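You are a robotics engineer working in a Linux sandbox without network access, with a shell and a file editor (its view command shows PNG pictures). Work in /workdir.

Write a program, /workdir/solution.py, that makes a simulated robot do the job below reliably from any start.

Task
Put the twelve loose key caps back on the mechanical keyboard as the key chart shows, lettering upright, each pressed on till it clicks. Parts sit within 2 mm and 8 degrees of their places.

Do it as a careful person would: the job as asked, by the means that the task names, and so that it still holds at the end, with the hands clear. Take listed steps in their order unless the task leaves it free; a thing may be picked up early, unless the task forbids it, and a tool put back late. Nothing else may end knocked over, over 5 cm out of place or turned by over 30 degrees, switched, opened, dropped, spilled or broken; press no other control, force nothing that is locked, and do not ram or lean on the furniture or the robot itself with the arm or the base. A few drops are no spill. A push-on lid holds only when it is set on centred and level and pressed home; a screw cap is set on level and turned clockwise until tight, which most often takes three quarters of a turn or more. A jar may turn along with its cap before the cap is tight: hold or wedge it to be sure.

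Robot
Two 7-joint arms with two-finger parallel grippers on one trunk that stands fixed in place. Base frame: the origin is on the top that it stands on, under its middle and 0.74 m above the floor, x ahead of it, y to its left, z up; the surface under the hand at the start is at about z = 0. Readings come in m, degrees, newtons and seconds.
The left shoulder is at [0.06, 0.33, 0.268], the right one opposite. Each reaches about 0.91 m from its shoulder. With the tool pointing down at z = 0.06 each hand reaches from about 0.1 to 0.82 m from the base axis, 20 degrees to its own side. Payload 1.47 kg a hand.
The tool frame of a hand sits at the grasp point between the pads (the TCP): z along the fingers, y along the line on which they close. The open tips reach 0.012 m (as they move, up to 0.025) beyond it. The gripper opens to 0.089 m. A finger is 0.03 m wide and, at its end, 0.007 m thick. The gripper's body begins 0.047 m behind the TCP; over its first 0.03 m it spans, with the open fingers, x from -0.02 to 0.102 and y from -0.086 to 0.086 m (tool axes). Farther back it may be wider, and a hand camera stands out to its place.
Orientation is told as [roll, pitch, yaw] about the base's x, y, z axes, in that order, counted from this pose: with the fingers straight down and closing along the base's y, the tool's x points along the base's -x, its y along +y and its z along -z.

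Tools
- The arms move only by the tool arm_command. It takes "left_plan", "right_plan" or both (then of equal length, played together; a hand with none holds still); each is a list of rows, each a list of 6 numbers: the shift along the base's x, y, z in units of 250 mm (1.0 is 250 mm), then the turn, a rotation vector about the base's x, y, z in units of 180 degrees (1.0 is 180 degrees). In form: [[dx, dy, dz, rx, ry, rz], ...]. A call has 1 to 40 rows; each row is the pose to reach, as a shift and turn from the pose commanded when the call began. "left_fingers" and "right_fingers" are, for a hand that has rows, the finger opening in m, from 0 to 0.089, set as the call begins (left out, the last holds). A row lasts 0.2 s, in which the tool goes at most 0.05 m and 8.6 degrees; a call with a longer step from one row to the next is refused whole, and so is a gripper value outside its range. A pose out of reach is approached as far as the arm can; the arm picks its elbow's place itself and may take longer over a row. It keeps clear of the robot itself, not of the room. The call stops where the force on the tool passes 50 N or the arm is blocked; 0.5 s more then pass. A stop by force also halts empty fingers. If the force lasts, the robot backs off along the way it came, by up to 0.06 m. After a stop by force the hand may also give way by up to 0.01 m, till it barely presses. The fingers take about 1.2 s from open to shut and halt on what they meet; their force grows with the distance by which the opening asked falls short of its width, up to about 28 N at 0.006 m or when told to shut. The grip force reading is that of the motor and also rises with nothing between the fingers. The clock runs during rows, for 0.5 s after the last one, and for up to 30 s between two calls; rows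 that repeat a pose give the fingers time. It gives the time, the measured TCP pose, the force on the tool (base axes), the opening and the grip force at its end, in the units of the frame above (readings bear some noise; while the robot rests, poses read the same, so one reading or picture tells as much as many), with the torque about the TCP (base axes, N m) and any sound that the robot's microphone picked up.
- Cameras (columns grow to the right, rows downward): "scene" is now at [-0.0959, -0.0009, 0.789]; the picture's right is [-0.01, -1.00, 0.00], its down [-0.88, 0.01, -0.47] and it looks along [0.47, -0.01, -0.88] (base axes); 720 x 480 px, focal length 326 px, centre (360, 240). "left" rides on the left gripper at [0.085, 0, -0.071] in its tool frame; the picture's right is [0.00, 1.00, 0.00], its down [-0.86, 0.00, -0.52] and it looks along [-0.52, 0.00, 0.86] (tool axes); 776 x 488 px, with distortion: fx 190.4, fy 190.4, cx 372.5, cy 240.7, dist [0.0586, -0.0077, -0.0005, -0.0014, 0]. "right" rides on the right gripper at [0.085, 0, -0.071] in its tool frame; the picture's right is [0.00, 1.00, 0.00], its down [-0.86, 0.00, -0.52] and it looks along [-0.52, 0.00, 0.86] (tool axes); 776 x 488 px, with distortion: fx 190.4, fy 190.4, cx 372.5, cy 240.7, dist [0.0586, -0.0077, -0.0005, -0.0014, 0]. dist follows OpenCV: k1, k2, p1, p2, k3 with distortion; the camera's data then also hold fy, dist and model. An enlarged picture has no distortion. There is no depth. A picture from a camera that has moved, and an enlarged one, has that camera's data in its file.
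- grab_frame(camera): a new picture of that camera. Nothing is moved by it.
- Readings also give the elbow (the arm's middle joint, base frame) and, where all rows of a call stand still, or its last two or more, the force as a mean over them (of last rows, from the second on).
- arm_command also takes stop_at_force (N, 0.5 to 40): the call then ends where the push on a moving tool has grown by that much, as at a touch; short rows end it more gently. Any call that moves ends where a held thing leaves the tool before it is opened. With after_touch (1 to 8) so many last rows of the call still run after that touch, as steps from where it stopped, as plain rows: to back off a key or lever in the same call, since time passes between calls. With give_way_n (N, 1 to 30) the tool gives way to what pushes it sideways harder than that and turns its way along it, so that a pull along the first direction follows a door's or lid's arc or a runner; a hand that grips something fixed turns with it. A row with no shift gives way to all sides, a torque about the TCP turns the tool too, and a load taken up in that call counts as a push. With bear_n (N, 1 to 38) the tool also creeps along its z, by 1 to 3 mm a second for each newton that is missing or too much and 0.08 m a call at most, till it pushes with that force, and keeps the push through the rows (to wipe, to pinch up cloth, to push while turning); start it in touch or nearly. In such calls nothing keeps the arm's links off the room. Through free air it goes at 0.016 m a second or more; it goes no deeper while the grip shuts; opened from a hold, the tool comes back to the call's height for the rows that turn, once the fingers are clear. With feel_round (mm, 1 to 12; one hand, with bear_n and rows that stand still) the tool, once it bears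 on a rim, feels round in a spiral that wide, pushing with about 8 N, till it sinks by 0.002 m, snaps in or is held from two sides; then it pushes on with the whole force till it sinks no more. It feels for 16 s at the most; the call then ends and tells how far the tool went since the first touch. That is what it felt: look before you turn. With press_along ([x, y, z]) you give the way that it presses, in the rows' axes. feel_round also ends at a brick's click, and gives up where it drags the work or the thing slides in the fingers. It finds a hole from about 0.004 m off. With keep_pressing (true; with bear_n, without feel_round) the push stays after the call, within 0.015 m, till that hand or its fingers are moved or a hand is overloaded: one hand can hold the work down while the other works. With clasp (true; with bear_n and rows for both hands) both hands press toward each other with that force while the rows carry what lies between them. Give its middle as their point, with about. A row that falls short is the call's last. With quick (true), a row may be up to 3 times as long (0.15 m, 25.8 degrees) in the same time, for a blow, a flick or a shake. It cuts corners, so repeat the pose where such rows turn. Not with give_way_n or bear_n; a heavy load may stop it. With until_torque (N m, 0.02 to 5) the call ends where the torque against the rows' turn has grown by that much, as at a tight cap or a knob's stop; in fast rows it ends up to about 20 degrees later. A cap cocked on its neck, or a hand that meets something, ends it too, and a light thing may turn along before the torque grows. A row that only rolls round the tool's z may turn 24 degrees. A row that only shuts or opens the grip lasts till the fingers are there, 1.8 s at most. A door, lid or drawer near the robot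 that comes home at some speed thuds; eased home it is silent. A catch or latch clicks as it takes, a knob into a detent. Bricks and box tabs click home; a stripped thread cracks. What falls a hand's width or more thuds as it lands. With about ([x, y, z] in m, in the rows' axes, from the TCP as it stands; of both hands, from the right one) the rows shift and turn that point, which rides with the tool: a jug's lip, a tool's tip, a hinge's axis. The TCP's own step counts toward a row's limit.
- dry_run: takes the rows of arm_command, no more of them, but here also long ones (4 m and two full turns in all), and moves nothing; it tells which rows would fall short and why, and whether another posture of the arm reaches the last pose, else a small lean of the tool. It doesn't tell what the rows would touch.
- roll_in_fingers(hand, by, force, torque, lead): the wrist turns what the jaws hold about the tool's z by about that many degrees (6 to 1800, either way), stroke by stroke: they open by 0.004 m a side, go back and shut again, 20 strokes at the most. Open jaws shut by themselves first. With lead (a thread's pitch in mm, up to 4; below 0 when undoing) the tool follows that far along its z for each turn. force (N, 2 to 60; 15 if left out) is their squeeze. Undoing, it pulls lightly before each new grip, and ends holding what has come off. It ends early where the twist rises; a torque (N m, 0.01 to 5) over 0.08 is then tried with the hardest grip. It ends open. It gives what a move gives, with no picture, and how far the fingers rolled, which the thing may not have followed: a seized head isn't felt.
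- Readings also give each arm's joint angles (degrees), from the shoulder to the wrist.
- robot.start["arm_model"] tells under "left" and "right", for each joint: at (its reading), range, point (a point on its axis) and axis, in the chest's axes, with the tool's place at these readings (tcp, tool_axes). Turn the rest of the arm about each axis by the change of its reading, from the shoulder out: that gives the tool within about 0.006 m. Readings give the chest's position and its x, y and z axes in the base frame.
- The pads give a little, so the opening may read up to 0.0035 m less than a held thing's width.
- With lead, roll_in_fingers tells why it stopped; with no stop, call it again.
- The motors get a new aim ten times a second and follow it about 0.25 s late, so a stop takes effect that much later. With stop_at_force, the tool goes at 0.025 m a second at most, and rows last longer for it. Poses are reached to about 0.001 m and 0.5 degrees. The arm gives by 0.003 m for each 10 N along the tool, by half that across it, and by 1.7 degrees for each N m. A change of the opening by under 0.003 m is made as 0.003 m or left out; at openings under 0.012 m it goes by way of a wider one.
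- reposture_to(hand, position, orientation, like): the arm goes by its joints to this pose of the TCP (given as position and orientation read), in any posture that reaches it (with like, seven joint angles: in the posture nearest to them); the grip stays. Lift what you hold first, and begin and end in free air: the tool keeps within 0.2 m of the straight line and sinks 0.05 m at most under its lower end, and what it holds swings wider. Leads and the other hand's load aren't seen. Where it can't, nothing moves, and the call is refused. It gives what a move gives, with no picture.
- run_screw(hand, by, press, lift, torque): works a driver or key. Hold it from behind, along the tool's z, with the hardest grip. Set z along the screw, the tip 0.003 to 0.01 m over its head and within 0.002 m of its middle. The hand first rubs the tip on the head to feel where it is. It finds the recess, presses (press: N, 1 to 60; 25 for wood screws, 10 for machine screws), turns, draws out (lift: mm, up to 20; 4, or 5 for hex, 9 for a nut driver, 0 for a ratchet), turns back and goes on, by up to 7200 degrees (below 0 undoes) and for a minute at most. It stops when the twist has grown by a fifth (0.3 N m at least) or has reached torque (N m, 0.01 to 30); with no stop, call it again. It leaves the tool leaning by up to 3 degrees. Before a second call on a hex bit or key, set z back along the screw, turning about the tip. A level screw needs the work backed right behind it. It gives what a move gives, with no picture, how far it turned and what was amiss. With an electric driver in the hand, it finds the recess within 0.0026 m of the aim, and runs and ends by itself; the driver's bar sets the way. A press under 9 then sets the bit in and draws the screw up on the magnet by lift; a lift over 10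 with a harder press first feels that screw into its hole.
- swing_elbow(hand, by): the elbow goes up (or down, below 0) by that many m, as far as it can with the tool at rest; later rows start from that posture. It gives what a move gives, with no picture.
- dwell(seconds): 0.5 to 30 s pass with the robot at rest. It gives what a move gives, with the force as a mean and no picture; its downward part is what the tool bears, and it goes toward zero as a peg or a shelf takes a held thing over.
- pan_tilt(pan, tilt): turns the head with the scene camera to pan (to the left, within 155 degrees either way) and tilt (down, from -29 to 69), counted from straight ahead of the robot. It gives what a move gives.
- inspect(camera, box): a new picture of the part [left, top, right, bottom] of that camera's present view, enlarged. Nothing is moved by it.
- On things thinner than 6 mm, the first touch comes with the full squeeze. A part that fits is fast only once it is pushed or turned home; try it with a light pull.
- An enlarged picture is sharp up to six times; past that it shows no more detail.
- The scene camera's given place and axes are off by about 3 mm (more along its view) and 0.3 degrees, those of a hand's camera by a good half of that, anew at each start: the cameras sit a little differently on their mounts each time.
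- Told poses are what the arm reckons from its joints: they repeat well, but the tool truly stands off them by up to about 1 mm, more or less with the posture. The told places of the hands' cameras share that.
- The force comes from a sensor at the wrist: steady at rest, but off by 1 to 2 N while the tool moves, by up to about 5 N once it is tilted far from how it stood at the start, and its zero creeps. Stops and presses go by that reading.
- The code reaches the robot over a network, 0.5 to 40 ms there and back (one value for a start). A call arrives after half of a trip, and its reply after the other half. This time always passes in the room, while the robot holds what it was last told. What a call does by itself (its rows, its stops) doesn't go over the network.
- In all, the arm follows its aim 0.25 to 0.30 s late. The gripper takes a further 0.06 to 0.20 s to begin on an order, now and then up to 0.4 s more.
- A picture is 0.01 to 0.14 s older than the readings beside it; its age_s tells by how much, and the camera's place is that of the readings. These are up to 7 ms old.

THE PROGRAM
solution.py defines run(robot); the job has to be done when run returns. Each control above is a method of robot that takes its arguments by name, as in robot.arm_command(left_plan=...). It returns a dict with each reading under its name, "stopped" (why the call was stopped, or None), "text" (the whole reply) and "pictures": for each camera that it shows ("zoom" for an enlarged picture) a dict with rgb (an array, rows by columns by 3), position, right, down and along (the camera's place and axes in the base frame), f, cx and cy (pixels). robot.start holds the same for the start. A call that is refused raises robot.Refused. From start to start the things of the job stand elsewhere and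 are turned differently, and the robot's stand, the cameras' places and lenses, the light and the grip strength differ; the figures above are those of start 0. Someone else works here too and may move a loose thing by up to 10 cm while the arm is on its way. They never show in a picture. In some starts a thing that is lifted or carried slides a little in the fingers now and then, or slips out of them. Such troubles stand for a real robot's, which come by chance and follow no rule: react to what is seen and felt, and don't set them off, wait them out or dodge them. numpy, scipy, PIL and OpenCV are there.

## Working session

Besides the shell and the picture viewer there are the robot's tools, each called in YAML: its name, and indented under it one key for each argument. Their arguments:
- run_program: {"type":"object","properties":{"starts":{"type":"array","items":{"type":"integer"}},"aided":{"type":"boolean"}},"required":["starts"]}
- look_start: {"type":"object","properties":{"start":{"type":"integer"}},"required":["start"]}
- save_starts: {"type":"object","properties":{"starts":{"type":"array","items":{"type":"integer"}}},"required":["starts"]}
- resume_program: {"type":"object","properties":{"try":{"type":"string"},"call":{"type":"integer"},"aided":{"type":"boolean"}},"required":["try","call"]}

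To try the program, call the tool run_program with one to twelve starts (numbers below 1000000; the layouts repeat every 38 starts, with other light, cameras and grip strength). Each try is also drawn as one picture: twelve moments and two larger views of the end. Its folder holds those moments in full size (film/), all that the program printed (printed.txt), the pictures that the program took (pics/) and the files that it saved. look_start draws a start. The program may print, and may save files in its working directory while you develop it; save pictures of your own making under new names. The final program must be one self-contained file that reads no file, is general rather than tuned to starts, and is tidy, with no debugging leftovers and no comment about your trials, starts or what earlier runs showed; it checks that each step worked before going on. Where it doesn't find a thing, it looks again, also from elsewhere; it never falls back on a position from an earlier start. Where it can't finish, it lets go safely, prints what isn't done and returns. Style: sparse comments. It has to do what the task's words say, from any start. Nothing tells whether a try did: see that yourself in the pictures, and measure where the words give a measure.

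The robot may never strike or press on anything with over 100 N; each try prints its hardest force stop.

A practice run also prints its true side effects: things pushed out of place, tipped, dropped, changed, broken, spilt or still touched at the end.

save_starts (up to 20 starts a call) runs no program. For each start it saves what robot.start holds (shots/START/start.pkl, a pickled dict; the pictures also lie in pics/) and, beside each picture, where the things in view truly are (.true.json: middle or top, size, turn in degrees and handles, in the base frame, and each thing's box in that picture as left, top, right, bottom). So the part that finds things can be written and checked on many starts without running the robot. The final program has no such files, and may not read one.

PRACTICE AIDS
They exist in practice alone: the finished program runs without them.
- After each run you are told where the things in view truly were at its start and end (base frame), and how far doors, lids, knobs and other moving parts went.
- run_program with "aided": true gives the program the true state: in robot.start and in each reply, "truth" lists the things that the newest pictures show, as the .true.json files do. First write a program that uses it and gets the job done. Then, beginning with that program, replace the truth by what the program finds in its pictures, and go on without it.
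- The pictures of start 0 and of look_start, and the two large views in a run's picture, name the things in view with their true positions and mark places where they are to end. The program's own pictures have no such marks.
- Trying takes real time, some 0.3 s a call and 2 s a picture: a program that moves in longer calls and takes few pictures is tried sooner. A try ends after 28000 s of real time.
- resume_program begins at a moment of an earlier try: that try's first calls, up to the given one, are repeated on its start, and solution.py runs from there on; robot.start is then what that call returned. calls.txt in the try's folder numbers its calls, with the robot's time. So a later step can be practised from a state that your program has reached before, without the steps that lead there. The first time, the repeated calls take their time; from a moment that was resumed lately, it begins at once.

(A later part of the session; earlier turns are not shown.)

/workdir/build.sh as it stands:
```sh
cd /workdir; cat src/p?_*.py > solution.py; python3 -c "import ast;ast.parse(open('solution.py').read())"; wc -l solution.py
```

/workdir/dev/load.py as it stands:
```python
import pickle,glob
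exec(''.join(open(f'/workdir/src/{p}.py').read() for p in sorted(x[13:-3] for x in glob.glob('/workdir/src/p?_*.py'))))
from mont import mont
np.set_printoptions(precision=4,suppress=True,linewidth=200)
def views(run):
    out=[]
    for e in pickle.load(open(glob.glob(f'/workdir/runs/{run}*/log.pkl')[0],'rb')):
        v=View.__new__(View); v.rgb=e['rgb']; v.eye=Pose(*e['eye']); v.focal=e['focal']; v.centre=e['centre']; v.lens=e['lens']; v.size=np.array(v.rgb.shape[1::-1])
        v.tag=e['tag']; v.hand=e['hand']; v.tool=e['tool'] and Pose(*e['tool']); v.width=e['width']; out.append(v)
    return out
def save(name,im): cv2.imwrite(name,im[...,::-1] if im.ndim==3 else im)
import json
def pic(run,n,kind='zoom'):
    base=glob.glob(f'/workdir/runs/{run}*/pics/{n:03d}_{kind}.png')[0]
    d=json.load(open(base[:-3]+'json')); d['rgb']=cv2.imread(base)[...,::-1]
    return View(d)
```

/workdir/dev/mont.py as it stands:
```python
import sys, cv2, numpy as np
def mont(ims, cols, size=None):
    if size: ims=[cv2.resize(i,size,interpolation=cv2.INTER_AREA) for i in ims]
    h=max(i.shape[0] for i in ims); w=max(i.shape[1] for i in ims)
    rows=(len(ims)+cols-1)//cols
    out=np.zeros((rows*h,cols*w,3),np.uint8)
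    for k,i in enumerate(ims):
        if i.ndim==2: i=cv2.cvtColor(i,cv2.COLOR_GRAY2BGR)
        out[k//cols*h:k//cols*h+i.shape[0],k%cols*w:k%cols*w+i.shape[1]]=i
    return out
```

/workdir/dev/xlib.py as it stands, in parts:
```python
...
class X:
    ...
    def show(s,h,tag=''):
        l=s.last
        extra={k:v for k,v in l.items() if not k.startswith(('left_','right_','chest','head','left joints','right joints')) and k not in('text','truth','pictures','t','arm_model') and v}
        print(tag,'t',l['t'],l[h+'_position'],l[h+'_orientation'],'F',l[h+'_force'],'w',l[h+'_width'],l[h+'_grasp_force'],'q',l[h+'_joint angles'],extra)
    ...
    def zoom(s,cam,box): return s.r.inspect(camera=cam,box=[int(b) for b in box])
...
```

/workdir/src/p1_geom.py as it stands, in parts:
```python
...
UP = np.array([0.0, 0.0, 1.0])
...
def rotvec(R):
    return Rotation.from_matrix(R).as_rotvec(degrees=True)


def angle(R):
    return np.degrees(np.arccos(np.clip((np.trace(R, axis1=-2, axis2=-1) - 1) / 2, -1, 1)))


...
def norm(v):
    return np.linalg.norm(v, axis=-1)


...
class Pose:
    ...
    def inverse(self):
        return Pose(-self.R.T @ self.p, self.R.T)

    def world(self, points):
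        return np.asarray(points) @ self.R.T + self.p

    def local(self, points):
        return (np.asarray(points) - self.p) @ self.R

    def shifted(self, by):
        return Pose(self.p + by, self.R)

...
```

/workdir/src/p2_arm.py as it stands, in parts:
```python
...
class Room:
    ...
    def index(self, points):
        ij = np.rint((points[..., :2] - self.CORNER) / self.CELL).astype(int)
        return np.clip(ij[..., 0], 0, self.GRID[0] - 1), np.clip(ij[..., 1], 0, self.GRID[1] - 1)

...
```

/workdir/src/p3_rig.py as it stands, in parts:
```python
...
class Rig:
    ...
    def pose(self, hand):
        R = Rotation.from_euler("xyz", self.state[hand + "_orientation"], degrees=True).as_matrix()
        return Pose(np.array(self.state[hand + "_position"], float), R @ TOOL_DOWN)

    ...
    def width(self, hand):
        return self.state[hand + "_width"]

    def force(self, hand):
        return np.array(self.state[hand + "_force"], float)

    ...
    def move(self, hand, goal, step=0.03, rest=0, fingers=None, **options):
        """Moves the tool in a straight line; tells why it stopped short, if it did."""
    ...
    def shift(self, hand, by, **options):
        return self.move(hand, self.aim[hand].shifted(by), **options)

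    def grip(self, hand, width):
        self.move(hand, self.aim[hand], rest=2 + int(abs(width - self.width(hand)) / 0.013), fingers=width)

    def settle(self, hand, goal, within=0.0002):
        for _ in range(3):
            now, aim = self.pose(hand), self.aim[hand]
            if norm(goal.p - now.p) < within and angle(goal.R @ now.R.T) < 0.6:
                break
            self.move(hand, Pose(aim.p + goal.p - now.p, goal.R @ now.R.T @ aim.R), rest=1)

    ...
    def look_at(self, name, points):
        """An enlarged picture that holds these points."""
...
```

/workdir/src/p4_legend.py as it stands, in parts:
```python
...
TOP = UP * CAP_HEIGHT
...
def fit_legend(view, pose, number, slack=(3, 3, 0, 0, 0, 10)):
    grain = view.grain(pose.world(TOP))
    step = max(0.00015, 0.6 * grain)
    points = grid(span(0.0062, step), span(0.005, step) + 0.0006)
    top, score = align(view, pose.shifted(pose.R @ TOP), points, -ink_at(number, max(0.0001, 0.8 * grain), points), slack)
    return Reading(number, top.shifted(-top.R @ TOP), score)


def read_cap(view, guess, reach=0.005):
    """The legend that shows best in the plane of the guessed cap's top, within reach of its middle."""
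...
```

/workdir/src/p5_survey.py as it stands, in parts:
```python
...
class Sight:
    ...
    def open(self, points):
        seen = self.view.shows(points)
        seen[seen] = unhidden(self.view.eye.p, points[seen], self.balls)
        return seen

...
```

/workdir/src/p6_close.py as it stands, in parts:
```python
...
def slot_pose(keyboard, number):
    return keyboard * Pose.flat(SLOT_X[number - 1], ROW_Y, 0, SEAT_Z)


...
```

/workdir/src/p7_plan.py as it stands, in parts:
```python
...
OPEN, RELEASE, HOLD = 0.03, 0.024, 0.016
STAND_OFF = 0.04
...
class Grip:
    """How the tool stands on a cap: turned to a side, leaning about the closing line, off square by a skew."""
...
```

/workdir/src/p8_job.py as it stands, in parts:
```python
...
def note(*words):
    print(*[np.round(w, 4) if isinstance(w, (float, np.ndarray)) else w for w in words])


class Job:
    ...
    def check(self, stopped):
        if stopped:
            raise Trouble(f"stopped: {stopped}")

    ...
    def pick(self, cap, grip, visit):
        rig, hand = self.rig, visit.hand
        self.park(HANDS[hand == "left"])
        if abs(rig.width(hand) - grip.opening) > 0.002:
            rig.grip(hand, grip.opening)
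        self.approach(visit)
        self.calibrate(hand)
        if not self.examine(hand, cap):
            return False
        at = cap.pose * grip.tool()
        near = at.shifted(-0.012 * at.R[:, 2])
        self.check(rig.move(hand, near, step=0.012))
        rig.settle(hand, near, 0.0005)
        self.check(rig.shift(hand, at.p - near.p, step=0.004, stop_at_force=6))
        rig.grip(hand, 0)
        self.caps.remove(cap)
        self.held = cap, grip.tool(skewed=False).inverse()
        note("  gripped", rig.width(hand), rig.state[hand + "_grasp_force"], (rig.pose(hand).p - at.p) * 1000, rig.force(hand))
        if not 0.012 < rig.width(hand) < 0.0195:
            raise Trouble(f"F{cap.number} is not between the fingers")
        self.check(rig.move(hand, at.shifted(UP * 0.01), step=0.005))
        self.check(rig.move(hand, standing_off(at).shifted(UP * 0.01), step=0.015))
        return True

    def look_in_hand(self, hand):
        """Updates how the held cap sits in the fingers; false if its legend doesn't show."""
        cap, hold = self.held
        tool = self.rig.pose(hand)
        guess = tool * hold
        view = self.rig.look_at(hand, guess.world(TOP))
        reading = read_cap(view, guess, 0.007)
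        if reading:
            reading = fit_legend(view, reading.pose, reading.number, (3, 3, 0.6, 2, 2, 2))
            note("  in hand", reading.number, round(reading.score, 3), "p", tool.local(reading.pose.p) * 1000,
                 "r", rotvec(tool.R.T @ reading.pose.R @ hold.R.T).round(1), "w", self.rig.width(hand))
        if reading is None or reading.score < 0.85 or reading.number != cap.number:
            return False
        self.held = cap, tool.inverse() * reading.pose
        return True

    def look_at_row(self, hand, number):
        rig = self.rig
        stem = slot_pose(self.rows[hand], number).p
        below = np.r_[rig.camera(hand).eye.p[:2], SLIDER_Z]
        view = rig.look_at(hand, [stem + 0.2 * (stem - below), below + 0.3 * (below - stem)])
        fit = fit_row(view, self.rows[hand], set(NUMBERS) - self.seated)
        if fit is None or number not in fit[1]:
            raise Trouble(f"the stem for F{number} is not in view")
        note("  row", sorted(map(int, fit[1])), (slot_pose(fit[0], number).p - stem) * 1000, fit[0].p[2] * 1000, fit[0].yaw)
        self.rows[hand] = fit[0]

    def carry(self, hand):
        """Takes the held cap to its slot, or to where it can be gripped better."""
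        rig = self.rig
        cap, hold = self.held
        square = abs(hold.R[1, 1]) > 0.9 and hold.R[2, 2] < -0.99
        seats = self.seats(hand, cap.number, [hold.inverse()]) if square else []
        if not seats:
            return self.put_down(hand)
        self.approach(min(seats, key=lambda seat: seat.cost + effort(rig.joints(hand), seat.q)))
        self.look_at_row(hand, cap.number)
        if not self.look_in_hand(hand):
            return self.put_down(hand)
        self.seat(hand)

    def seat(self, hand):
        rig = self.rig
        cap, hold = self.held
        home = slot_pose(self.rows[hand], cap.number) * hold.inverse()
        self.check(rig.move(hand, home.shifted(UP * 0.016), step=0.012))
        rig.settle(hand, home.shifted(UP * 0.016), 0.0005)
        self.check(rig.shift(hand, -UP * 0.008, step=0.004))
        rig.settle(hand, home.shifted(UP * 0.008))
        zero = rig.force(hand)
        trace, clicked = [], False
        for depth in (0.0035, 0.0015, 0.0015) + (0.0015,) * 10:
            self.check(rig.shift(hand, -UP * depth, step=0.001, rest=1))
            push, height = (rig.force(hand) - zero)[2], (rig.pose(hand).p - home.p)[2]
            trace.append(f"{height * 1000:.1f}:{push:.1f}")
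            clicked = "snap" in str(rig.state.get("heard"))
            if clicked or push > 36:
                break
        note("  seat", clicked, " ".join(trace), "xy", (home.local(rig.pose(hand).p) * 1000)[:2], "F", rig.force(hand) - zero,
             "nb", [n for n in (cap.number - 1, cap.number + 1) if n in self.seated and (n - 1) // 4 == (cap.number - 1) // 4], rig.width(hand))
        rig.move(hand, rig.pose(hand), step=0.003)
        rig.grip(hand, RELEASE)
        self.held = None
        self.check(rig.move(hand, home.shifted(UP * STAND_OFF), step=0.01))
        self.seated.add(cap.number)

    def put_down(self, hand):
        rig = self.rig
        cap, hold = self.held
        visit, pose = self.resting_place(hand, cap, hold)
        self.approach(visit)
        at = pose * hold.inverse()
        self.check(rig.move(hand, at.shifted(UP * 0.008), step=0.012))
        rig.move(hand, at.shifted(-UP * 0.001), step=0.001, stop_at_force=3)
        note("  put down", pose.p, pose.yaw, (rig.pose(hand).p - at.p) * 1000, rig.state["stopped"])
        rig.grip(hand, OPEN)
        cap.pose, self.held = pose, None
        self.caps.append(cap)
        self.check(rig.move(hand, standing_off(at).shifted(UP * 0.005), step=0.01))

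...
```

```bash
cd /workdir && ls runs/016_start37/pics/*zoom.png | tail -6; python3 -c "
import sys,glob; sys.path.insert(0,'dev')
from mont import *
f=sorted(glob.glob('runs/016_start37/pics/*zoom.png'))
cv2.imwrite('/tmp/a.png',mont([cv2.imread(x) for x in (f[-4],f[-3],f[-1])],2))
"
```

```text
runs/016_start37/pics/028_zoom.png
runs/016_start37/pics/029_zoom.png
runs/016_start37/pics/040_zoom.png
runs/016_start37/pics/041_zoom.png
runs/016_start37/pics/073_zoom.png
runs/016_start37/pics/082_zoom.png
```

View /tmp/a.png

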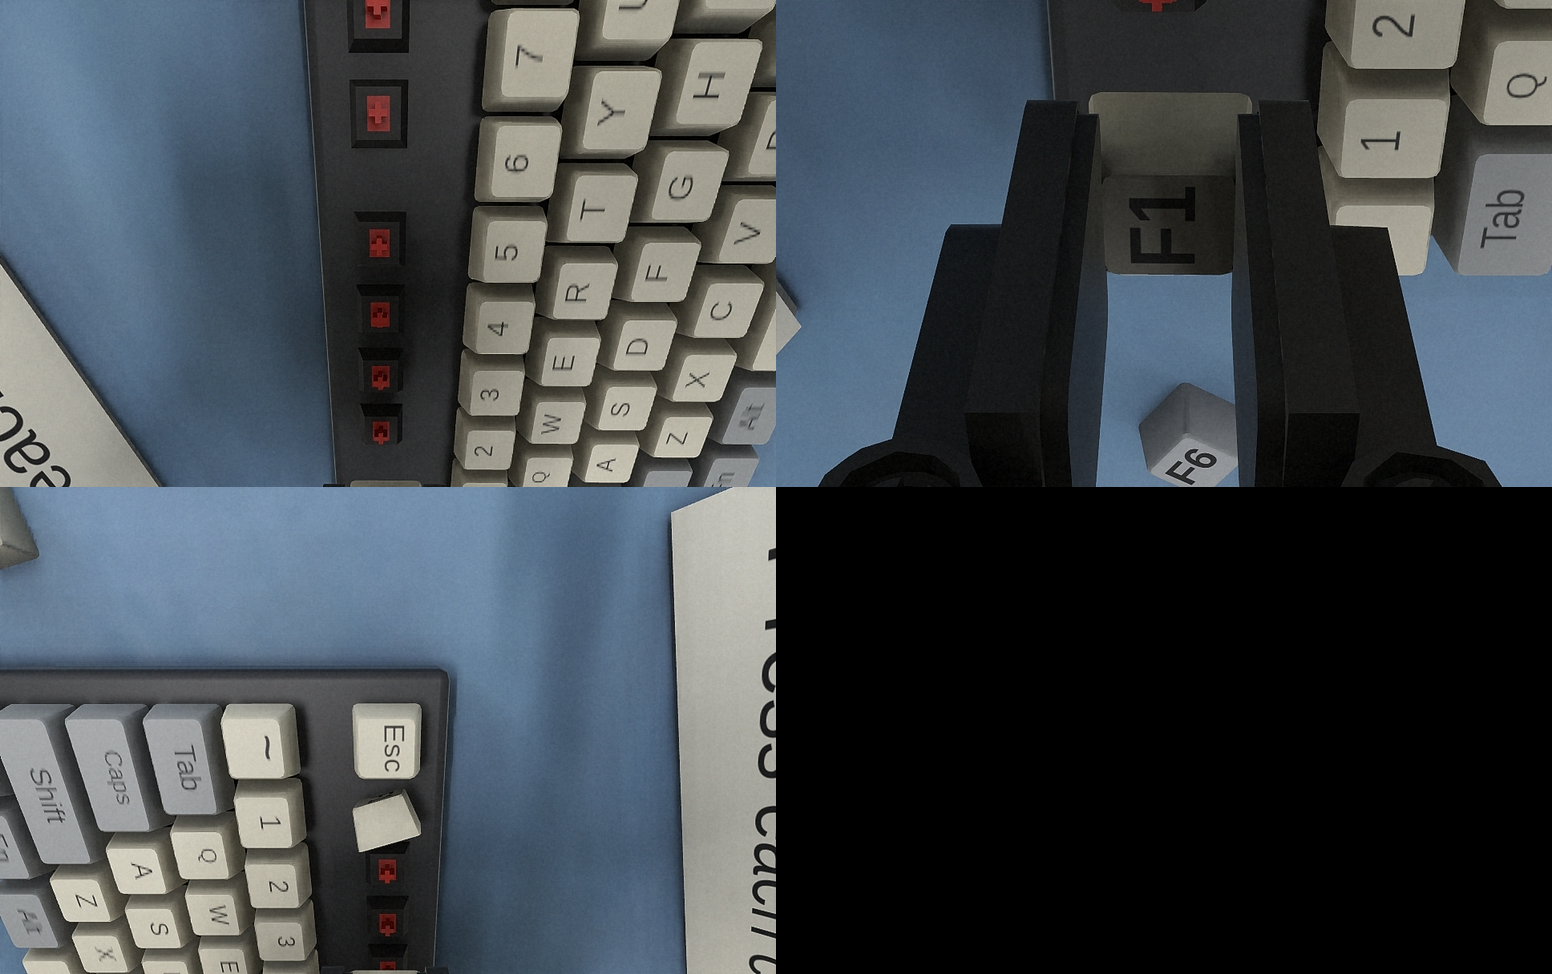

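```bash
cd /workdir && grep "in hand" runs/015_start37/printed.txt | awk '{print $4,$NF}' | tr '\n' ';'; echo; cat > dev/h1.py <<'EOF'
exec(open('/workdir/dev/load.py').read())
for run,n in (('015',38),('015',58),('015',79),('016',41)):
    v=pic(run,n)
    mount=Pose(np.array([.08193,.00124,-.0687]),Rotation.from_matrix(np.c_[[0,1,0],[-.86,0,-.52],[-.52,0,.86]]).as_matrix())
    tool=v.eye*mount.inverse()
    g=tool*Grip(180).tool().inverse()
    r0=read_cap(v,g,0.007)
    for sl in ((3,3,.6,2,2,2),(3,3,3,10,10,10),(5,.5,5,2,30,2)):
        r=r0
        for k in range(2): r=fit_legend(v,r.pose,r.number,sl)
        print(run,n,sl,round(r.score,4), tool.local(r.pose.p)*1000, rotvec(g.R.T@r.pose.R))
EOF
python3 dev/h1.py; sed -n 28,48p runs/016_start37/calls.txt | tr '\n' ';'
```

```text
0.774 0.0155;0.778 0.0155;0.791 0.0155;0.779 0.0159;0.774 0.0155;0.79 0.0155;0.786 0.0155;0.743 0.0155;0.828 0.0159;0.796 0.0159;0.758 0.0155;0.787 0.0155;0.784 0.0155;0.781 0.0159;0.78 0.0155;0.79 0.0155;0.78 0.0159;0.783 0.0159;0.807 0.0155;0.786 0.0155;0.785 0.0155;0.777 0.0155;0.784 0.0155;0.786 0.0159;0.789 0.0155;0.782 0.0159;0.786 0.0155;0.784 0.0155;0.785 0.0155;0.787 0.0159;0.773 0.0155;0.77 0.0159;0.779 0.0155;0.79 0.0155;0.771 0.0159;0.791 0.0159;0.819 0.0155;0.766 0.0159;0.765 0.0155;
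015 38 (3, 3, 0.6, 2, 2, 2) 0.9685 [-0.0731  0.4359 30.5071] [-0.9309 -0.5247  0.1575]
015 38 (3, 3, 3, 10, 10, 10) 0.9694 [-0.4219  0.3974 30.8366] [-0.777  -0.3187  0.0324]
015 38 (5, 0.5, 5, 2, 30, 2) 0.9693 [-0.3772  0.403  30.7916] [-0.8003 -0.3272  0.0597]
015 58 (3, 3, 0.6, 2, 2, 2) 0.9698 [-0.1088  0.3497 30.4477] [-0.3704 -0.2561  0.2824]
015 58 (3, 3, 3, 10, 10, 10) 0.9717 [-1.3499  0.24   31.6124] [ 0.0382  0.4802 -0.0385]
015 58 (5, 0.5, 5, 2, 30, 2) 0.9713 [-0.8273  0.3279 31.1304] [-0.3401  0.1245  0.2762]
015 79 (3, 3, 0.6, 2, 2, 2) 0.969 [ 0.7896  0.4054 30.4673] [-0.7254 -0.6248  0.3196]
015 79 (3, 3, 3, 10, 10, 10) 0.9702 [ 0.5458  0.3815 30.7   ] [-0.6297 -0.4852  0.2503]
015 79 (5, 0.5, 5, 2, 30, 2) 0.9713 [ 0.1446  0.3245 31.078 ] [-0.3996 -0.207   0.1236]
016 41 (3, 3, 0.6, 2, 2, 2) 0.9404 [ 3.2889  0.7782 30.5493] [-2.3157 -2.5858  1.4015]
016 41 (3, 3, 3, 10, 10, 10) 0.9685 [-0.5553  0.3584 34.2889] [-0.5191 -0.1797 -0.0345]
016 41 (5, 0.5, 5, 2, 30, 2) 0.9685 [-0.4614  0.3679 34.1969] [-0.5502 -0.2318 -0.0094]
28 23.3 s arm_command;29 24.4 s arm_command;30 26.6 s arm_command;31 27.5 s arm_command;32 28.7 s arm_command;33 30.9 s reposture_to;34 32.1 s reposture_to;35 32.1 s inspect;36 32.2 s inspect;37 33.7 s arm_command;38 34.6 s arm_command;39 35.6 s arm_command;40 36.5 s arm_command;41 37.5 s arm_command;42 38.4 s arm_command;43 39.4 s arm_command;44 40.3 s arm_command;45 41.9 s arm_command;46 43.0 s arm_command;47 44.2 s arm_command;48 45.4 s arm_command;
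```

```bash
cd /workdir && python3 - <<'EOF'
p='src/p8_job.py'
s=open(p).read()
a=s.index('    def look_in_hand(self, hand):'); b=s.index('    def look_at_row(')
s=s[:a]+'''    def look_in_hand(self, hand, slack):
        """How the held cap sits in the fingers, by its legend; None if that doesn't show."""
        cap, hold = self.held
        tool = self.rig.pose(hand)
        guess = tool * hold
        view = self.rig.look_at(hand, guess.world(TOP))
        reading = read_cap(view, guess, 0.007)
        if reading:
            wide = fit_legend(view, reading.pose, reading.number, (5, 3, 5, 10, 20, 10))
            reading = fit_legend(view, reading.pose, reading.number, slack)
            note("  in hand", reading.number, round(reading.score, 3), "p", (tool.local(reading.pose.p) * 1000).round(1),
                 "r", rotvec(tool.R.T @ reading.pose.R @ hold.R.T).round(1), "w", self.rig.width(hand),
                 "wide", round(wide.score, 3), (tool.local(wide.pose.p) * 1000).round(1), rotvec(tool.R.T @ wide.pose.R @ hold.R.T).round(1))
        if reading is None or reading.score < 0.8 or reading.number != cap.number:
            return None
        return tool.inverse() * reading.pose

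    def still_held(self, hand):
        """Whether the cap sits in the fingers as it did when it was gripped."""
        before, now = self.held[1], self.look_in_hand(hand, (3, 3, 0, 0, 0, 10))
        return now is not None and norm(now.p - before.p) < 0.0007 and angle(now.R @ before.R.T) < 3

'''+s[b:]
s=s.replace('''        self.check(rig.move(hand, at.shifted(UP * 0.01), step=0.005))
''','''        self.held = cap, self.look_in_hand(hand, (3, 3, 0, 0, 0, 10)) or self.held[1]
        self.check(rig.move(hand, at.shifted(UP * 0.01), step=0.005))
''')
s=s.replace('''        if not self.look_in_hand(hand):
            return self.put_down(hand)
        self.seat(hand)
''','''        if not self.seat(hand):
            self.put_down(hand)
''')
a=s.index('    def seat(self, hand):'); b=s.index('    def put_down(')
s=s[:a]+'''    def seat(self, hand):
        rig = self.rig
        cap, hold = self.held
        home = slot_pose(self.rows[hand], cap.number) * hold.inverse()
        self.check(rig.move(hand, home.shifted(UP * 0.02), step=0.012))
        rig.settle(hand, home.shifted(UP * 0.02), 0.0005)
        if not self.still_held(hand):
            self.check(rig.move(hand, home.shifted(UP * STAND_OFF), step=0.01))
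            return False
        self.check(rig.shift(hand, -UP * 0.011, step=0.004))
        rig.settle(hand, home.shifted(UP * 0.009))
        zero = rig.force(hand)
        trace, clicked = [], False
        for depth in (0.0015,) * 16:
            self.check(rig.shift(hand, -UP * depth, step=0.001, rest=1))
            push, height = (rig.force(hand) - zero)[2], (rig.pose(hand).p - home.p)[2]
            trace.append(f"{height * 1000:.1f}:{push:.1f}")
            clicked = "snap" in str(rig.state.get("heard"))
            if clicked or push > 36 or (push > 12 and height > 0.004):
                break
        note("  seat", clicked, " ".join(trace), "xy", (home.local(rig.pose(hand).p) * 1000)[:2].round(1), "F", (rig.force(hand) - zero).round(1),
             "nb", [n for n in (cap.number - 1, cap.number + 1) if n in self.seated and (n - 1) // 4 == (cap.number - 1) // 4], rig.width(hand))
        if not clicked:
            self.still_held(hand)
            self.check(rig.move(hand, home.shifted(UP * 0.01), step=0.003))
            self.check(rig.move(hand, home.shifted(UP * STAND_OFF), step=0.01))
            return False
        rig.move(hand, rig.pose(hand), step=0.003)
        rig.grip(hand, RELEASE)
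        self.held = None
        self.check(rig.move(hand, home.shifted(UP * STAND_OFF), step=0.01))
        self.seated.add(cap.number)
        return True

'''+s[b:]
open(p,'w').write(s)
EOF
sh build.sh
```

```text
1394 solution.py
```

run_program:
  starts: [37]
  aided: true

```text
start 37: the program crashed; ended at 481 s after 438 calls; force stops 0; side effects: none; picture: runs/017_start37/film.png
truly, at the start (base frame, m): key cap middle [0.28, 0.0, 0.006], turned 3.0 degrees; key cap middle [0.205, -0.046, 0.006], turned -111.0 degrees; key cap middle [0.395, -0.522, 0.006], turned 29.0 degrees; key cap middle [0.1, -0.648, 0.006], turned -26.0 degrees; key cap middle [0.207, -0.662, 0.006], turned -65.0 degrees; key cap middle [0.329, -0.051, 0.006], turned -124.0 degrees; key cap middle [0.277, -0.524, 0.006], turned -72.0 degrees; key cap middle [0.109, -0.18, 0.006], turned 114.0 degrees; key cap middle [0.074, -0.076, 0.006], turned 132.0 degrees; key cap middle [0.232, -0.086, 0.006], turned -168.0 degrees; key cap middle [0.351, -0.704, 0.006], turned 121.0 degrees; key cap middle [0.272, -0.679, 0.006], turned -24.0 degrees; key chart middle [0.54, -0.261, 0.089], turned -71.0 degrees; mechanical keyboard middle [0.28, -0.3, 0.018], turned -90.0 degrees
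truly, at the end (base frame, m): key cap middle [0.335, -0.174, 0.03], turned -90.0 degrees; key cap middle [0.335, -0.193, 0.03], turned -90.0 degrees; key cap middle [0.335, -0.212, 0.03], turned -90.0 degrees; key cap middle [0.335, -0.231, 0.03], turned -90.0 degrees; key cap middle [0.335, -0.259, 0.03], turned -90.0 degrees; key cap middle [0.335, -0.278, 0.03], turned -90.0 degrees; key cap middle [0.335, -0.298, 0.03], turned -90.0 degrees; key cap middle [0.188, -0.132, 0.006], turned 105.0 degrees; key cap middle [0.321, -0.04, 0.006], turned -151.0 degrees; key cap middle [0.335, -0.364, 0.03], turned -90.0 degrees; key cap middle [0.335, -0.383, 0.03], turned -90.0 degrees; key cap middle [0.335, -0.402, 0.03], turned -90.0 degrees; mechanical keyboard middle [0.28, -0.3, 0.018], turned -90.0 degrees; key chart middle [0.54, -0.261, 0.089], turned -71.0 degrees
] [-0.7 -0.4  0.1]
  travel right 1 1 off 2.9 t 403.4
  put down [ 0.41 -0.37  0.  ] -90.0 [ 0.2851 -0.2915 -0.4   ] None
F10 [ 0.41 -0.37  0.  ] -90 Grip(side=0, lean=0, skew=0) right [ -7.  -5.   0. 152.   0.  33. -97.] 0 0.1217
  travel right 1 1 off 3.0 t 411.0
  examine (10, np.float64(0.979), np.float64(0.173), array([ 0.6, -0.2,  0. ]), np.float64(-0.2))
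  gripped 0.0155 22.8 [ 0.4389 -0.042   0.1   ] [-0.2  0.7 -0.2]
  in hand 10 0.964 p [ 0.4  0.1 30.5] r [0.  0.  0.1] w 0.0155 wide 0.973 [-0.9  0.1 31.8] [-0.1 -0.4  0. ]
  travel right 1 1 off 1.1 t 421.9
  row [8, 9, 10] [-0.5361  0.127   0.028 ] -1.0614 -89.7595
  in hand 10 0.953 p [ 0.7  0.  30.5] r [0. 0. 0.] w 0.0155 wide 0.971 [-0.5  0.  31.8] [ 0.1 -0.   0.2]
  seat True 8.0:0.0 6.1:-0.1 4.9:0.1 4.0:2.3 3.5:4.7 3.2:7.8 2.8:10.6 2.4:12.8 2.0:17.1 1.3:18.6 xy [0.3 0.5] F [-5.6  2.5 18.6] nb [11] 0.0155
F9 [ 0.0755 -0.0754  0.    ] 133 Grip(side=0, lean=-12, skew=0) left [ 31.  19.  53. 130. -10.  49.  44.] 136 0.0224
  travel right 1 1 off 1.0 t 448.7
  travel left 1 2 off 1.2 t 453.3
  examine (9, np.float64(0.99), np.float64(0.129), array([-1.5, -1. ,  0. ]), np.float64(-0.1))
  gripped 0.0163 23.1 [ 0.2573  0.5629 -0.339 ] [ 0.  -0.4 -0.6]
  in hand 9 0.983 p [ 2.3  0.2 30.6] r [-0.2  0.  -0.8] w 0.0163 wide 0.983 [ 2.4  0.2 30.6] [-0.2 -0.1 -0.8]
  travel left 1 1 off 0.9 t 465.1
  put down [ 0.32 -0.04  0.  ] -150.0 [ 0.7386 -0.3476  2.561 ] stopped in row 9 (left hand): the force on the tool changed by as much as was asked; the commanded pose now lies on the row's line, as far along as the tool got
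F8 [ 0.1101 -0.1782  0.    ] 114 Grip(side=90, lean=-12, skew=0) left [ 32.  28.  49. 122. -15.  37. 113.] 18 0.0421
  travel left 2 2 off 1.9 t 475.8
  examine (8, np.float64(0.986), np.float64(0.086), array([8.1, 4.3, 0. ]), np.float64(-1.0))
  gripped 0.0 16.6 [0.1134 0.1269 0.061 ] [-0.2  0.1 -0.5]
Traceback (most recent call last):
  File "solution.py", line 1394, in run
    Job(robot).run()
    ~~~~~~~~~~~~~~^^
  File "solution.py", line 1386, in run
    if self.pick(cap, grip, visit):
       ~~~~~~~~~^^^^^^^^^^^^^^^^^^
  File "solution.py", line 1246, in pick
    raise Trouble(f"F{cap.number} is not between the fingers")
<run_path>.Trouble: F8 is not between the fingers
```

```bash
cd /workdir && grep -v travel runs/017_start37/printed.txt | cut -c1-230 | sed 's/np.float64//g; s/stopped in row.*/stop/' | head -130
```

```text
  mount left [ 84.0456  -0.1587 -72.9456] 0.9875
  mount right [ 81.984    1.1091 -68.9174] 0.9125
survey 0.7984 [ 0.2791 -0.2991  0.    ] -89.781 0.9476 [(0, 0.0), (0, 0.0), (0, 0.0), (1, 0.95), (2, 0.96), (3, 0.98), (4, 0.99), (5, 1.01), (6, 0.96), (7, 0.99), (8, 0.99), (9, 0.99), (10, 1.01), (11, 0.97), (12, 0.96)]
F1 [0.2806 0.0018 0.    ] 4 Grip(side=180, lean=0, skew=0) right [ 25.   3.  32. 143.  -3.  34.  55.] 0 0.1266
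  mount right [ 81.984    1.1091 -68.9174] 0.875
  examine (1, (0.987), 0.1, array([ 0., -2.,  0.]), (-0.3))
  gripped 0.0155 23.1 [-0.7021  0.2085  0.3   ] [0. 0. 0.]
  in hand 1 0.964 p [ 0.8 -0.1 30.5] r [-0. -0.  0.] w 0.0155 wide 0.97 [ 0.2  0.1 31.1] [-0.9  0.2 -0. ]
  row [1, 2, 3, 4, 5] [ 1.7177 -1.8192 -0.5299] -0.5299 -89.912
  in hand 1 0.967 p [ 0.6  0.2 30.5] r [ 0.  -0.  -0.1] w 0.0155 wide 0.97 [ 0.3  0.4 30.9] [-1.   0.2 -0.1]
  seat True 7.8:0.0 6.8:0.1 5.5:0.0 3.4:-0.4 2.4:0.0 1.7:3.0 0.7:6.2 xy [ 0.1 -0.5] F [-1.7 -1.1  6.2] nb [] 0.0155
F2 [ 0.2058 -0.0444  0.    ] -111 Grip(side=0, lean=0, skew=0) right [ 33. -12.  32. 158.  12.  33. -15.] 4 0.0692
  mount right [ 81.984    1.1091 -68.9174] 0.9
  examine (2, (0.982), (0.13), array([-0.4, -1.6, -0. ]), (-0.3))
  gripped 0.0155 23.3 [-0.3352  0.3853 -0.1   ] [ 0.  -0.1  0.2]
  in hand 2 0.969 p [-0.1 -0.1 30.5] r [ 0.  -0.   0.2] w 0.0155 wide 0.97 [-1.4 -0.2 31.6] [ 0.7 -0.8  0.3]
  row [2] [ 0.3876  0.7575 -0.0176] -0.5475 -89.912
  in hand 2 0.971 p [-0.1  0.1 30.5] r [-0.  -0.  -0.1] w 0.0155 wide 0.972 [-0.8 -0.1 31.1] [ 1.  -0.3 -0. ]
  seat True 7.7:-0.5 5.4:-0.2 4.4:-0.2 3.5:1.1 3.0:4.6 2.7:7.3 2.0:9.9 1.6:13.0 1.3:16.2 0.4:18.7 xy [0.  0.1] F [-7.8 -5.1 18.7] nb [1] 0.0155
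F6 [ 0.3294 -0.0496  0.    ] -124 Grip(side=0, lean=0, skew=0) right [ 46.   1.   0. 145.  -0.  34. -10.] 0 0.1374
  mount right [ 81.984    1.1091 -68.9174] 0.9125
  examine (6, (0.986), (0.098), array([-0.2, -1.6,  0. ]), (-0.4))
  gripped 0.0155 22.2 [-0.0531 -0.4574  0.    ] [ 0.1  0.2 -0.2]
  in hand 6 0.96 p [ 0.2 -0.1 30.5] r [-0.   0.  -0.2] w 0.0155 wide 0.961 [-0.5  0.1 31.2] [-0.5 -0.3 -0.3]
  row [3, 4, 5, 6] [0.0856 0.1491 0.0078] -0.5397 -89.905
  in hand 6 0.964 p [ 0.2  0.  30.5] r [0.  0.  0.2] w 0.0155 wide 0.965 [ 0.3  0.1 30.5] [-0.4  0.4  0.2]
  seat True 7.8:-0.2 6.0:0.0 4.8:0.0 2.6:0.4 1.8:0.6 1.6:2.8 0.5:6.7 xy [-0.  -0.4] F [-3.5  0.2  6.7] nb [] 0.0155
F7 [ 0.2783 -0.5197  0.    ] -71 Grip(side=0, lean=0, skew=0) right [ -14.  -20.  -30.  164.  -17.   34. -137.] 0 0.0893
  mount right [ 81.984    1.1091 -68.9174] 0.875
  examine (7, (0.985), 0.1, array([-2.2, -3.8,  0. ]), (-0.2))
  gripped 0.0155 23.1 [-0.4174 -0.6236  0.5   ] [ 0.1  0.1 -0.2]
  in hand 7 0.963 p [ 0.8  0.1 30.5] r [-0.  0. -0.] w 0.0155 wide 0.983 [-0.2  0.2 31.6] [-0.3  0.3 -0. ]
  row [3, 4, 5, 7] [ 0.1091  0.0693 -0.4109] -0.9505 -89.8528
  in hand 7 0.951 p [ 0.5  0.  30.5] r [-0.  0.  0.] w 0.0155 wide 0.965 [ 0.5  0.1 30.8] [-0.4  0.9  0.1]
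  seat True 7.2:-0.3 6.3:0.0 4.5:0.5 4.1:2.6 3.5:5.9 3.1:8.4 2.5:11.0 2.3:14.0 1.2:18.6 xy [ 0.1 -0.1] F [-7.6 -1.6 18.6] nb [6] 0.0155
F12 [ 0.2742 -0.674   0.    ] -24 Grip(side=180, lean=0, skew=0) right [-26.   5. -31. 142.   4.  34. -37.] 0 0.1441
  mount right [ 81.984    1.1091 -68.9174] 0.8625
  examine (12, (0.979), (0.156), array([-3.1, -5.9,  0. ]), (-0.5))
  gripped 0.0155 23.1 [-0.4678 -0.0893  0.1   ] [-0.3  0.  -0.1]
  in hand 12 0.947 p [ 0.4 -0.  30.5] r [-0.   0.   0.5] w 0.0155 wide 0.963 [ 0.6  0.  30.1] [-0.2 -0.9  0.3]
  row [12] [-1.1829 -0.4125 -0.0091] -0.9597 -89.8528
  in hand 12 0.965 p [ 1.7  0.1 30.5] r [-0.   0.  -0.4] w 0.0152 wide 0.969 [ 0.4  0.2 31.7] [-0.7 -0.8 -0.3]
  put down [ 0.41 -0.4   0.  ] -90.0 [0.1375 0.3216 1.7   ] stop
F12 [ 0.41 -0.4   0.  ] -90 Grip(side=180, lean=0, skew=0) right [-11.  -4.  -0. 152.  -0.  33.  79.] 0 0.1238
  mount right [ 81.984    1.1091 -68.9174] 0.85
  examine (12, (0.981), (0.154), array([-0.4,  0.4,  0. ]), (0.3))
  gripped 0.0155 22.8 [0.027  0.1123 0.    ] [-0.2  0.  -0.4]
  in hand 12 0.971 p [ 0.2  0.  30.5] r [0.  0.  0.1] w 0.0155 wide 0.973 [-0.3  0.1 30.9] [-0.3 -0.7 -0.1]
  row [12] [0.1124 0.3012 0.0072] -0.9525 -89.8528
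  in hand 12 0.969 p [ 0.2  0.2 30.5] r [ 0.   0.  -0.1] w 0.0155 wide 0.971 [-0.3  0.3 30.9] [-0.4 -0.7 -0.2]
  seat True 7.2:0.1 6.1:-0.2 4.3:0.2 3.3:0.6 2.3:1.0 0.8:3.9 xy [0.4 0.1] F [-0.2 -0.5  3.9] nb [] 0.0155
F5 [ 0.2077 -0.659   0.    ] -65 Grip(side=180, lean=0, skew=0) right [-34.  -4. -32. 151.  -4.  33.   2.] 0 0.1255
  mount right [ 81.6941   1.1413 -68.1174] 0.975
  examine (5, (0.978), (0.091), array([-1.3, -3.3,  0. ]), (-0.2))
  gripped 0.0155 22.3 [-0.1414 -0.27   -0.2   ] [-0.1  0.   0.2]
  in hand 5 0.951 p [ 0.4  0.  30.5] r [-0.  -0.   0.1] w 0.0155 wide 0.956 [-0.1  0.2 31. ] [-0.9  0.3 -0. ]
  row [5, 8, 9] [ 0.1525 -0.343  -0.4843] -1.4368 -89.9632
  in hand 5 0.948 p [ 0.4  0.1 30.5] r [ 0.   0.  -0.1] w 0.0155 wide 0.954 [-0.   0.2 31. ] [-0.6  0.3 -0.1]
  seat True 7.8:0.2 5.6:0.1 5.1:1.6 4.0:3.1 3.6:5.5 3.3:9.1 2.4:11.3 2.0:14.8 2.0:17.5 1.1:22.2 xy [ 0.1 -0.8] F [-8.5 -1.4 22.2] nb [6] 0.0159
F3 [ 0.3965 -0.5172  0.    ] 29 Grip(side=0, lean=0, skew=0) right [  3.   1. -32. 146.   1.  33. 121.] 0 0.1361
  examine (3, (0.984), (0.081), array([-2.3, -4.6,  0. ]), (-0.1))
  gripped 0.0155 23.2 [-0.0832 -0.1375  0.3   ] [ 0.2  0.  -0.2]
  in hand 3 0.977 p [-0.3  0.2 30.5] r [ 0.   0.  -0.1] w 0.0155 wide 0.981 [-2.   0.3 32.1] [-0.5 -0.9 -0.3]
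  row [3] [ 0.7161 -0.0884  0.0021] -1.4347 -89.9632
  in hand 3 0.966 p [-0.   0.  30.5] r [ 0.  -0.  -0.1] w 0.0155 wide 0.974 [-0.3  0.1 30.9] [-0.6  0.4 -0.3]
  seat True 8.1:0.2 5.4:0.6 4.6:0.8 4.0:4.6 3.6:8.0 2.9:10.0 2.4:12.9 2.5:16.6 1.6:17.5 xy [0.4 0. ] F [-7.3 -0.7 17.5] nb [2] 0.0155
F11 [ 0.3526 -0.6989  0.    ] 121 Grip(side=0, lean=0, skew=0) right [-22.  16. -30. 127.  13.  39.  -2.] 0 0.1685
  examine (11, (0.981), (0.152), array([-2.5, -6.2,  0. ]), (-0.3))
  gripped 0.0155 23.2 [-0.0838  0.042   0.1   ] [-0.2  0.2 -0.2]
  in hand 11 0.95 p [ 0.2  0.1 30.5] r [-0. -0.  0.] w 0.0155 wide 0.954 [-0.8  0.2 31.5] [-0.2 -0.1  0.2]
  row [8, 9, 10, 11] [-0.347   0.1903 -0.1971] -1.6318 -90.0254
  in hand 11 0.956 p [ 0.5  0.  30.5] r [ 0.   0.  -0.1] w 0.0155 wide 0.969 [-0.8 -0.  31.9] [ 0.2 -0.3  0.2]
  seat True 7.6:-0.2 6.5:0.1 5.5:3.7 5.0:5.7 4.1:6.3 3.7:11.3 2.9:12.5 2.6:17.1 1.8:18.2 xy [0.7 0. ] F [-7.7  3.  18.2] nb [12] 0.0155
F4 [ 0.1016 -0.6448  0.    ] -25 Grip(side=180, lean=0, skew=0) right [-53. -13. -31. 159. -13.  33. -48.] 0 0.1049
  examine (4, (0.977), 0.1, array([-1.7, -2.8,  0. ]), (-0.1))
  gripped 0.0159 22.8 [ 0.0981 -0.4231 -0.6   ] [-0.2  0.4 -0.1]
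  in hand 4 0.967 p [-0.3 -0.1 30.5] r [ 0.   0.  -0.1] w 0.0159 wide 0.97 [-0.8 -0.  31. ] [-0.2  0.1  0. ]
  row [4, 8] [-0.222  -0.246   0.4231] -1.2086 -90.0049
  in hand 4 0.972 p [-0.4  0.  30.5] r [-0.  0. -0.] w 0.0159 wide 0.975 [-0.5  0.1 30.7] [-0.2  0.2 -0. ]
  seat True 8.2:-0.2 6.1:-0.2 4.8:-0.3 3.7:-0.2 3.2:4.0 2.8:5.1 2.1:8.3 1.6:11.2 1.3:17.8 0.5:19.6 xy [-0.2 -0.6] F [-8.5 -3.7 19.6] nb [3] 0.0159
F10 [ 0.2322 -0.0851  0.    ] -167 Grip(side=0, lean=0, skew=0) right [ 27. -17.  31. 162.  16.  34.  31.] 33 0.0721
  examine (10, (0.981), (0.176), array([ 0.4, -1.9,  0. ]), (-0.1))
  gripped 0.0159 22.6 [-0.0687  0.2806 -0.3   ] [-0.4  0.4 -0.2]
  in hand 10 0.97 p [-0.1 -0.  30.5] r [ 0. -0.  0.] w 0.0159 wide 0.974 [-0.   0.1 30.5] [-0.6  0.4 -0. ]
  row [8, 9, 10] [0.3865 0.5844 0.1192] -1.0894 -90.0089
  in hand 10 0.966 p [ 0.1  0.1 30.5] r [-0.   0.  -0.1] w 0.0159 wide 0.969 [ 0.1  0.2 30.6] [-0.7  0.5 -0.2]
  seat False 6.9:-0.1 6.4:0.7 5.7:5.6 5.4:8.3 5.2:11.9 4.4:14.5 xy [0.4 0.6] F [-5.9  1.5 14.5] nb [11] 0.0159
  in hand 10 0.966 p [ 0.2  0.1 30.5] r [-0. -0. -0.] w 0.0159 wide 0.969 [-1.   0.2 31.7] [-0.7 -0.4  0.1]
  put down [ 0.41 -0.37  0.  ] -90.0 [ 0.2851 -0.2915 -0.4   ] None
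F10 [ 0.41 -0.37  0.  ] -90 Grip(side=0, lean=0, skew=0) right [ -7.  -5.   0. 152.   0.  33. -97.] 0 0.1217
  examine (10, (0.979), (0.173), array([ 0.6, -0.2,  0. ]), (-0.2))
  gripped 0.0155 22.8 [ 0.4389 -0.042   0.1   ] [-0.2  0.7 -0.2]
  in hand 10 0.964 p [ 0.4  0.1 30.5] r [0.  0.  0.1] w 0.0155 wide 0.973 [-0.9  0.1 31.8] [-0.1 -0.4  0. ]
  row [8, 9, 10] [-0.5361  0.127   0.028 ] -1.0614 -89.7595
  in hand 10 0.953 p [ 0.7  0.  30.5] r [0. 0. 0.] w 0.0155 wide 0.971 [-0.5  0.  31.8] [ 0.1 -0.   0.2]
  seat True 8.0:0.0 6.1:-0.1 4.9:0.1 4.0:2.3 3.5:4.7 3.2:7.8 2.8:10.6 2.4:12.8 2.0:17.1 1.3:18.6 xy [0.3 0.5] F [-5.6  2.5 18.6] nb [11] 0.0155
F9 [ 0.0755 -0.0754  0.    ] 133 Grip(side=0, lean=-12, skew=0) left [ 31.  19.  53. 130. -10.  49.  44.] 136 0.0224
  examine (9, (0.99), (0.129), array([-1.5, -1. ,  0. ]), (-0.1))
  gripped 0.0163 23.1 [ 0.2573  0.5629 -0.339 ] [ 0.  -0.4 -0.6]
  in hand 9 0.983 p [ 2.3  0.2 30.6] r [-0.2  0.  -0.8] w 0.0163 wide 0.983 [ 2.4  0.2 30.6] [-0.2 -0.1 -0.8]
  put down [ 0.32 -0.04  0.  ] -150.0 [ 0.7386 -0.3476  2.561 ] stop
F8 [ 0.1101 -0.1782  0.    ] 114 Grip(side=90, lean=-12, skew=0) left [ 32.  28.  49. 122. -15.  37. 113.] 18 0.0421
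  examine (8, (0.986), (0.086), array([8.1, 4.3, 0. ]), (-1.0))
  gripped 0.0 16.6 [0.1134 0.1269 0.061 ] [-0.2  0.1 -0.5]
Traceback (most recent call last):
  File "solution.py", line 1394, in run
    Job(robot).run()
    ~~~~~~~~~~~~~~^^
  File "solution.py", line 1386, in run
    if self.pick(cap, grip, visit):
       ~~~~~~~~~^^^^^^^^^^^^^^^^^^
  File "solution.py", line 1246, in pick
    raise Trouble(f"F{cap.number} is not between the fingers")
<run_path>.Trouble: F8 is not between the fingers
```

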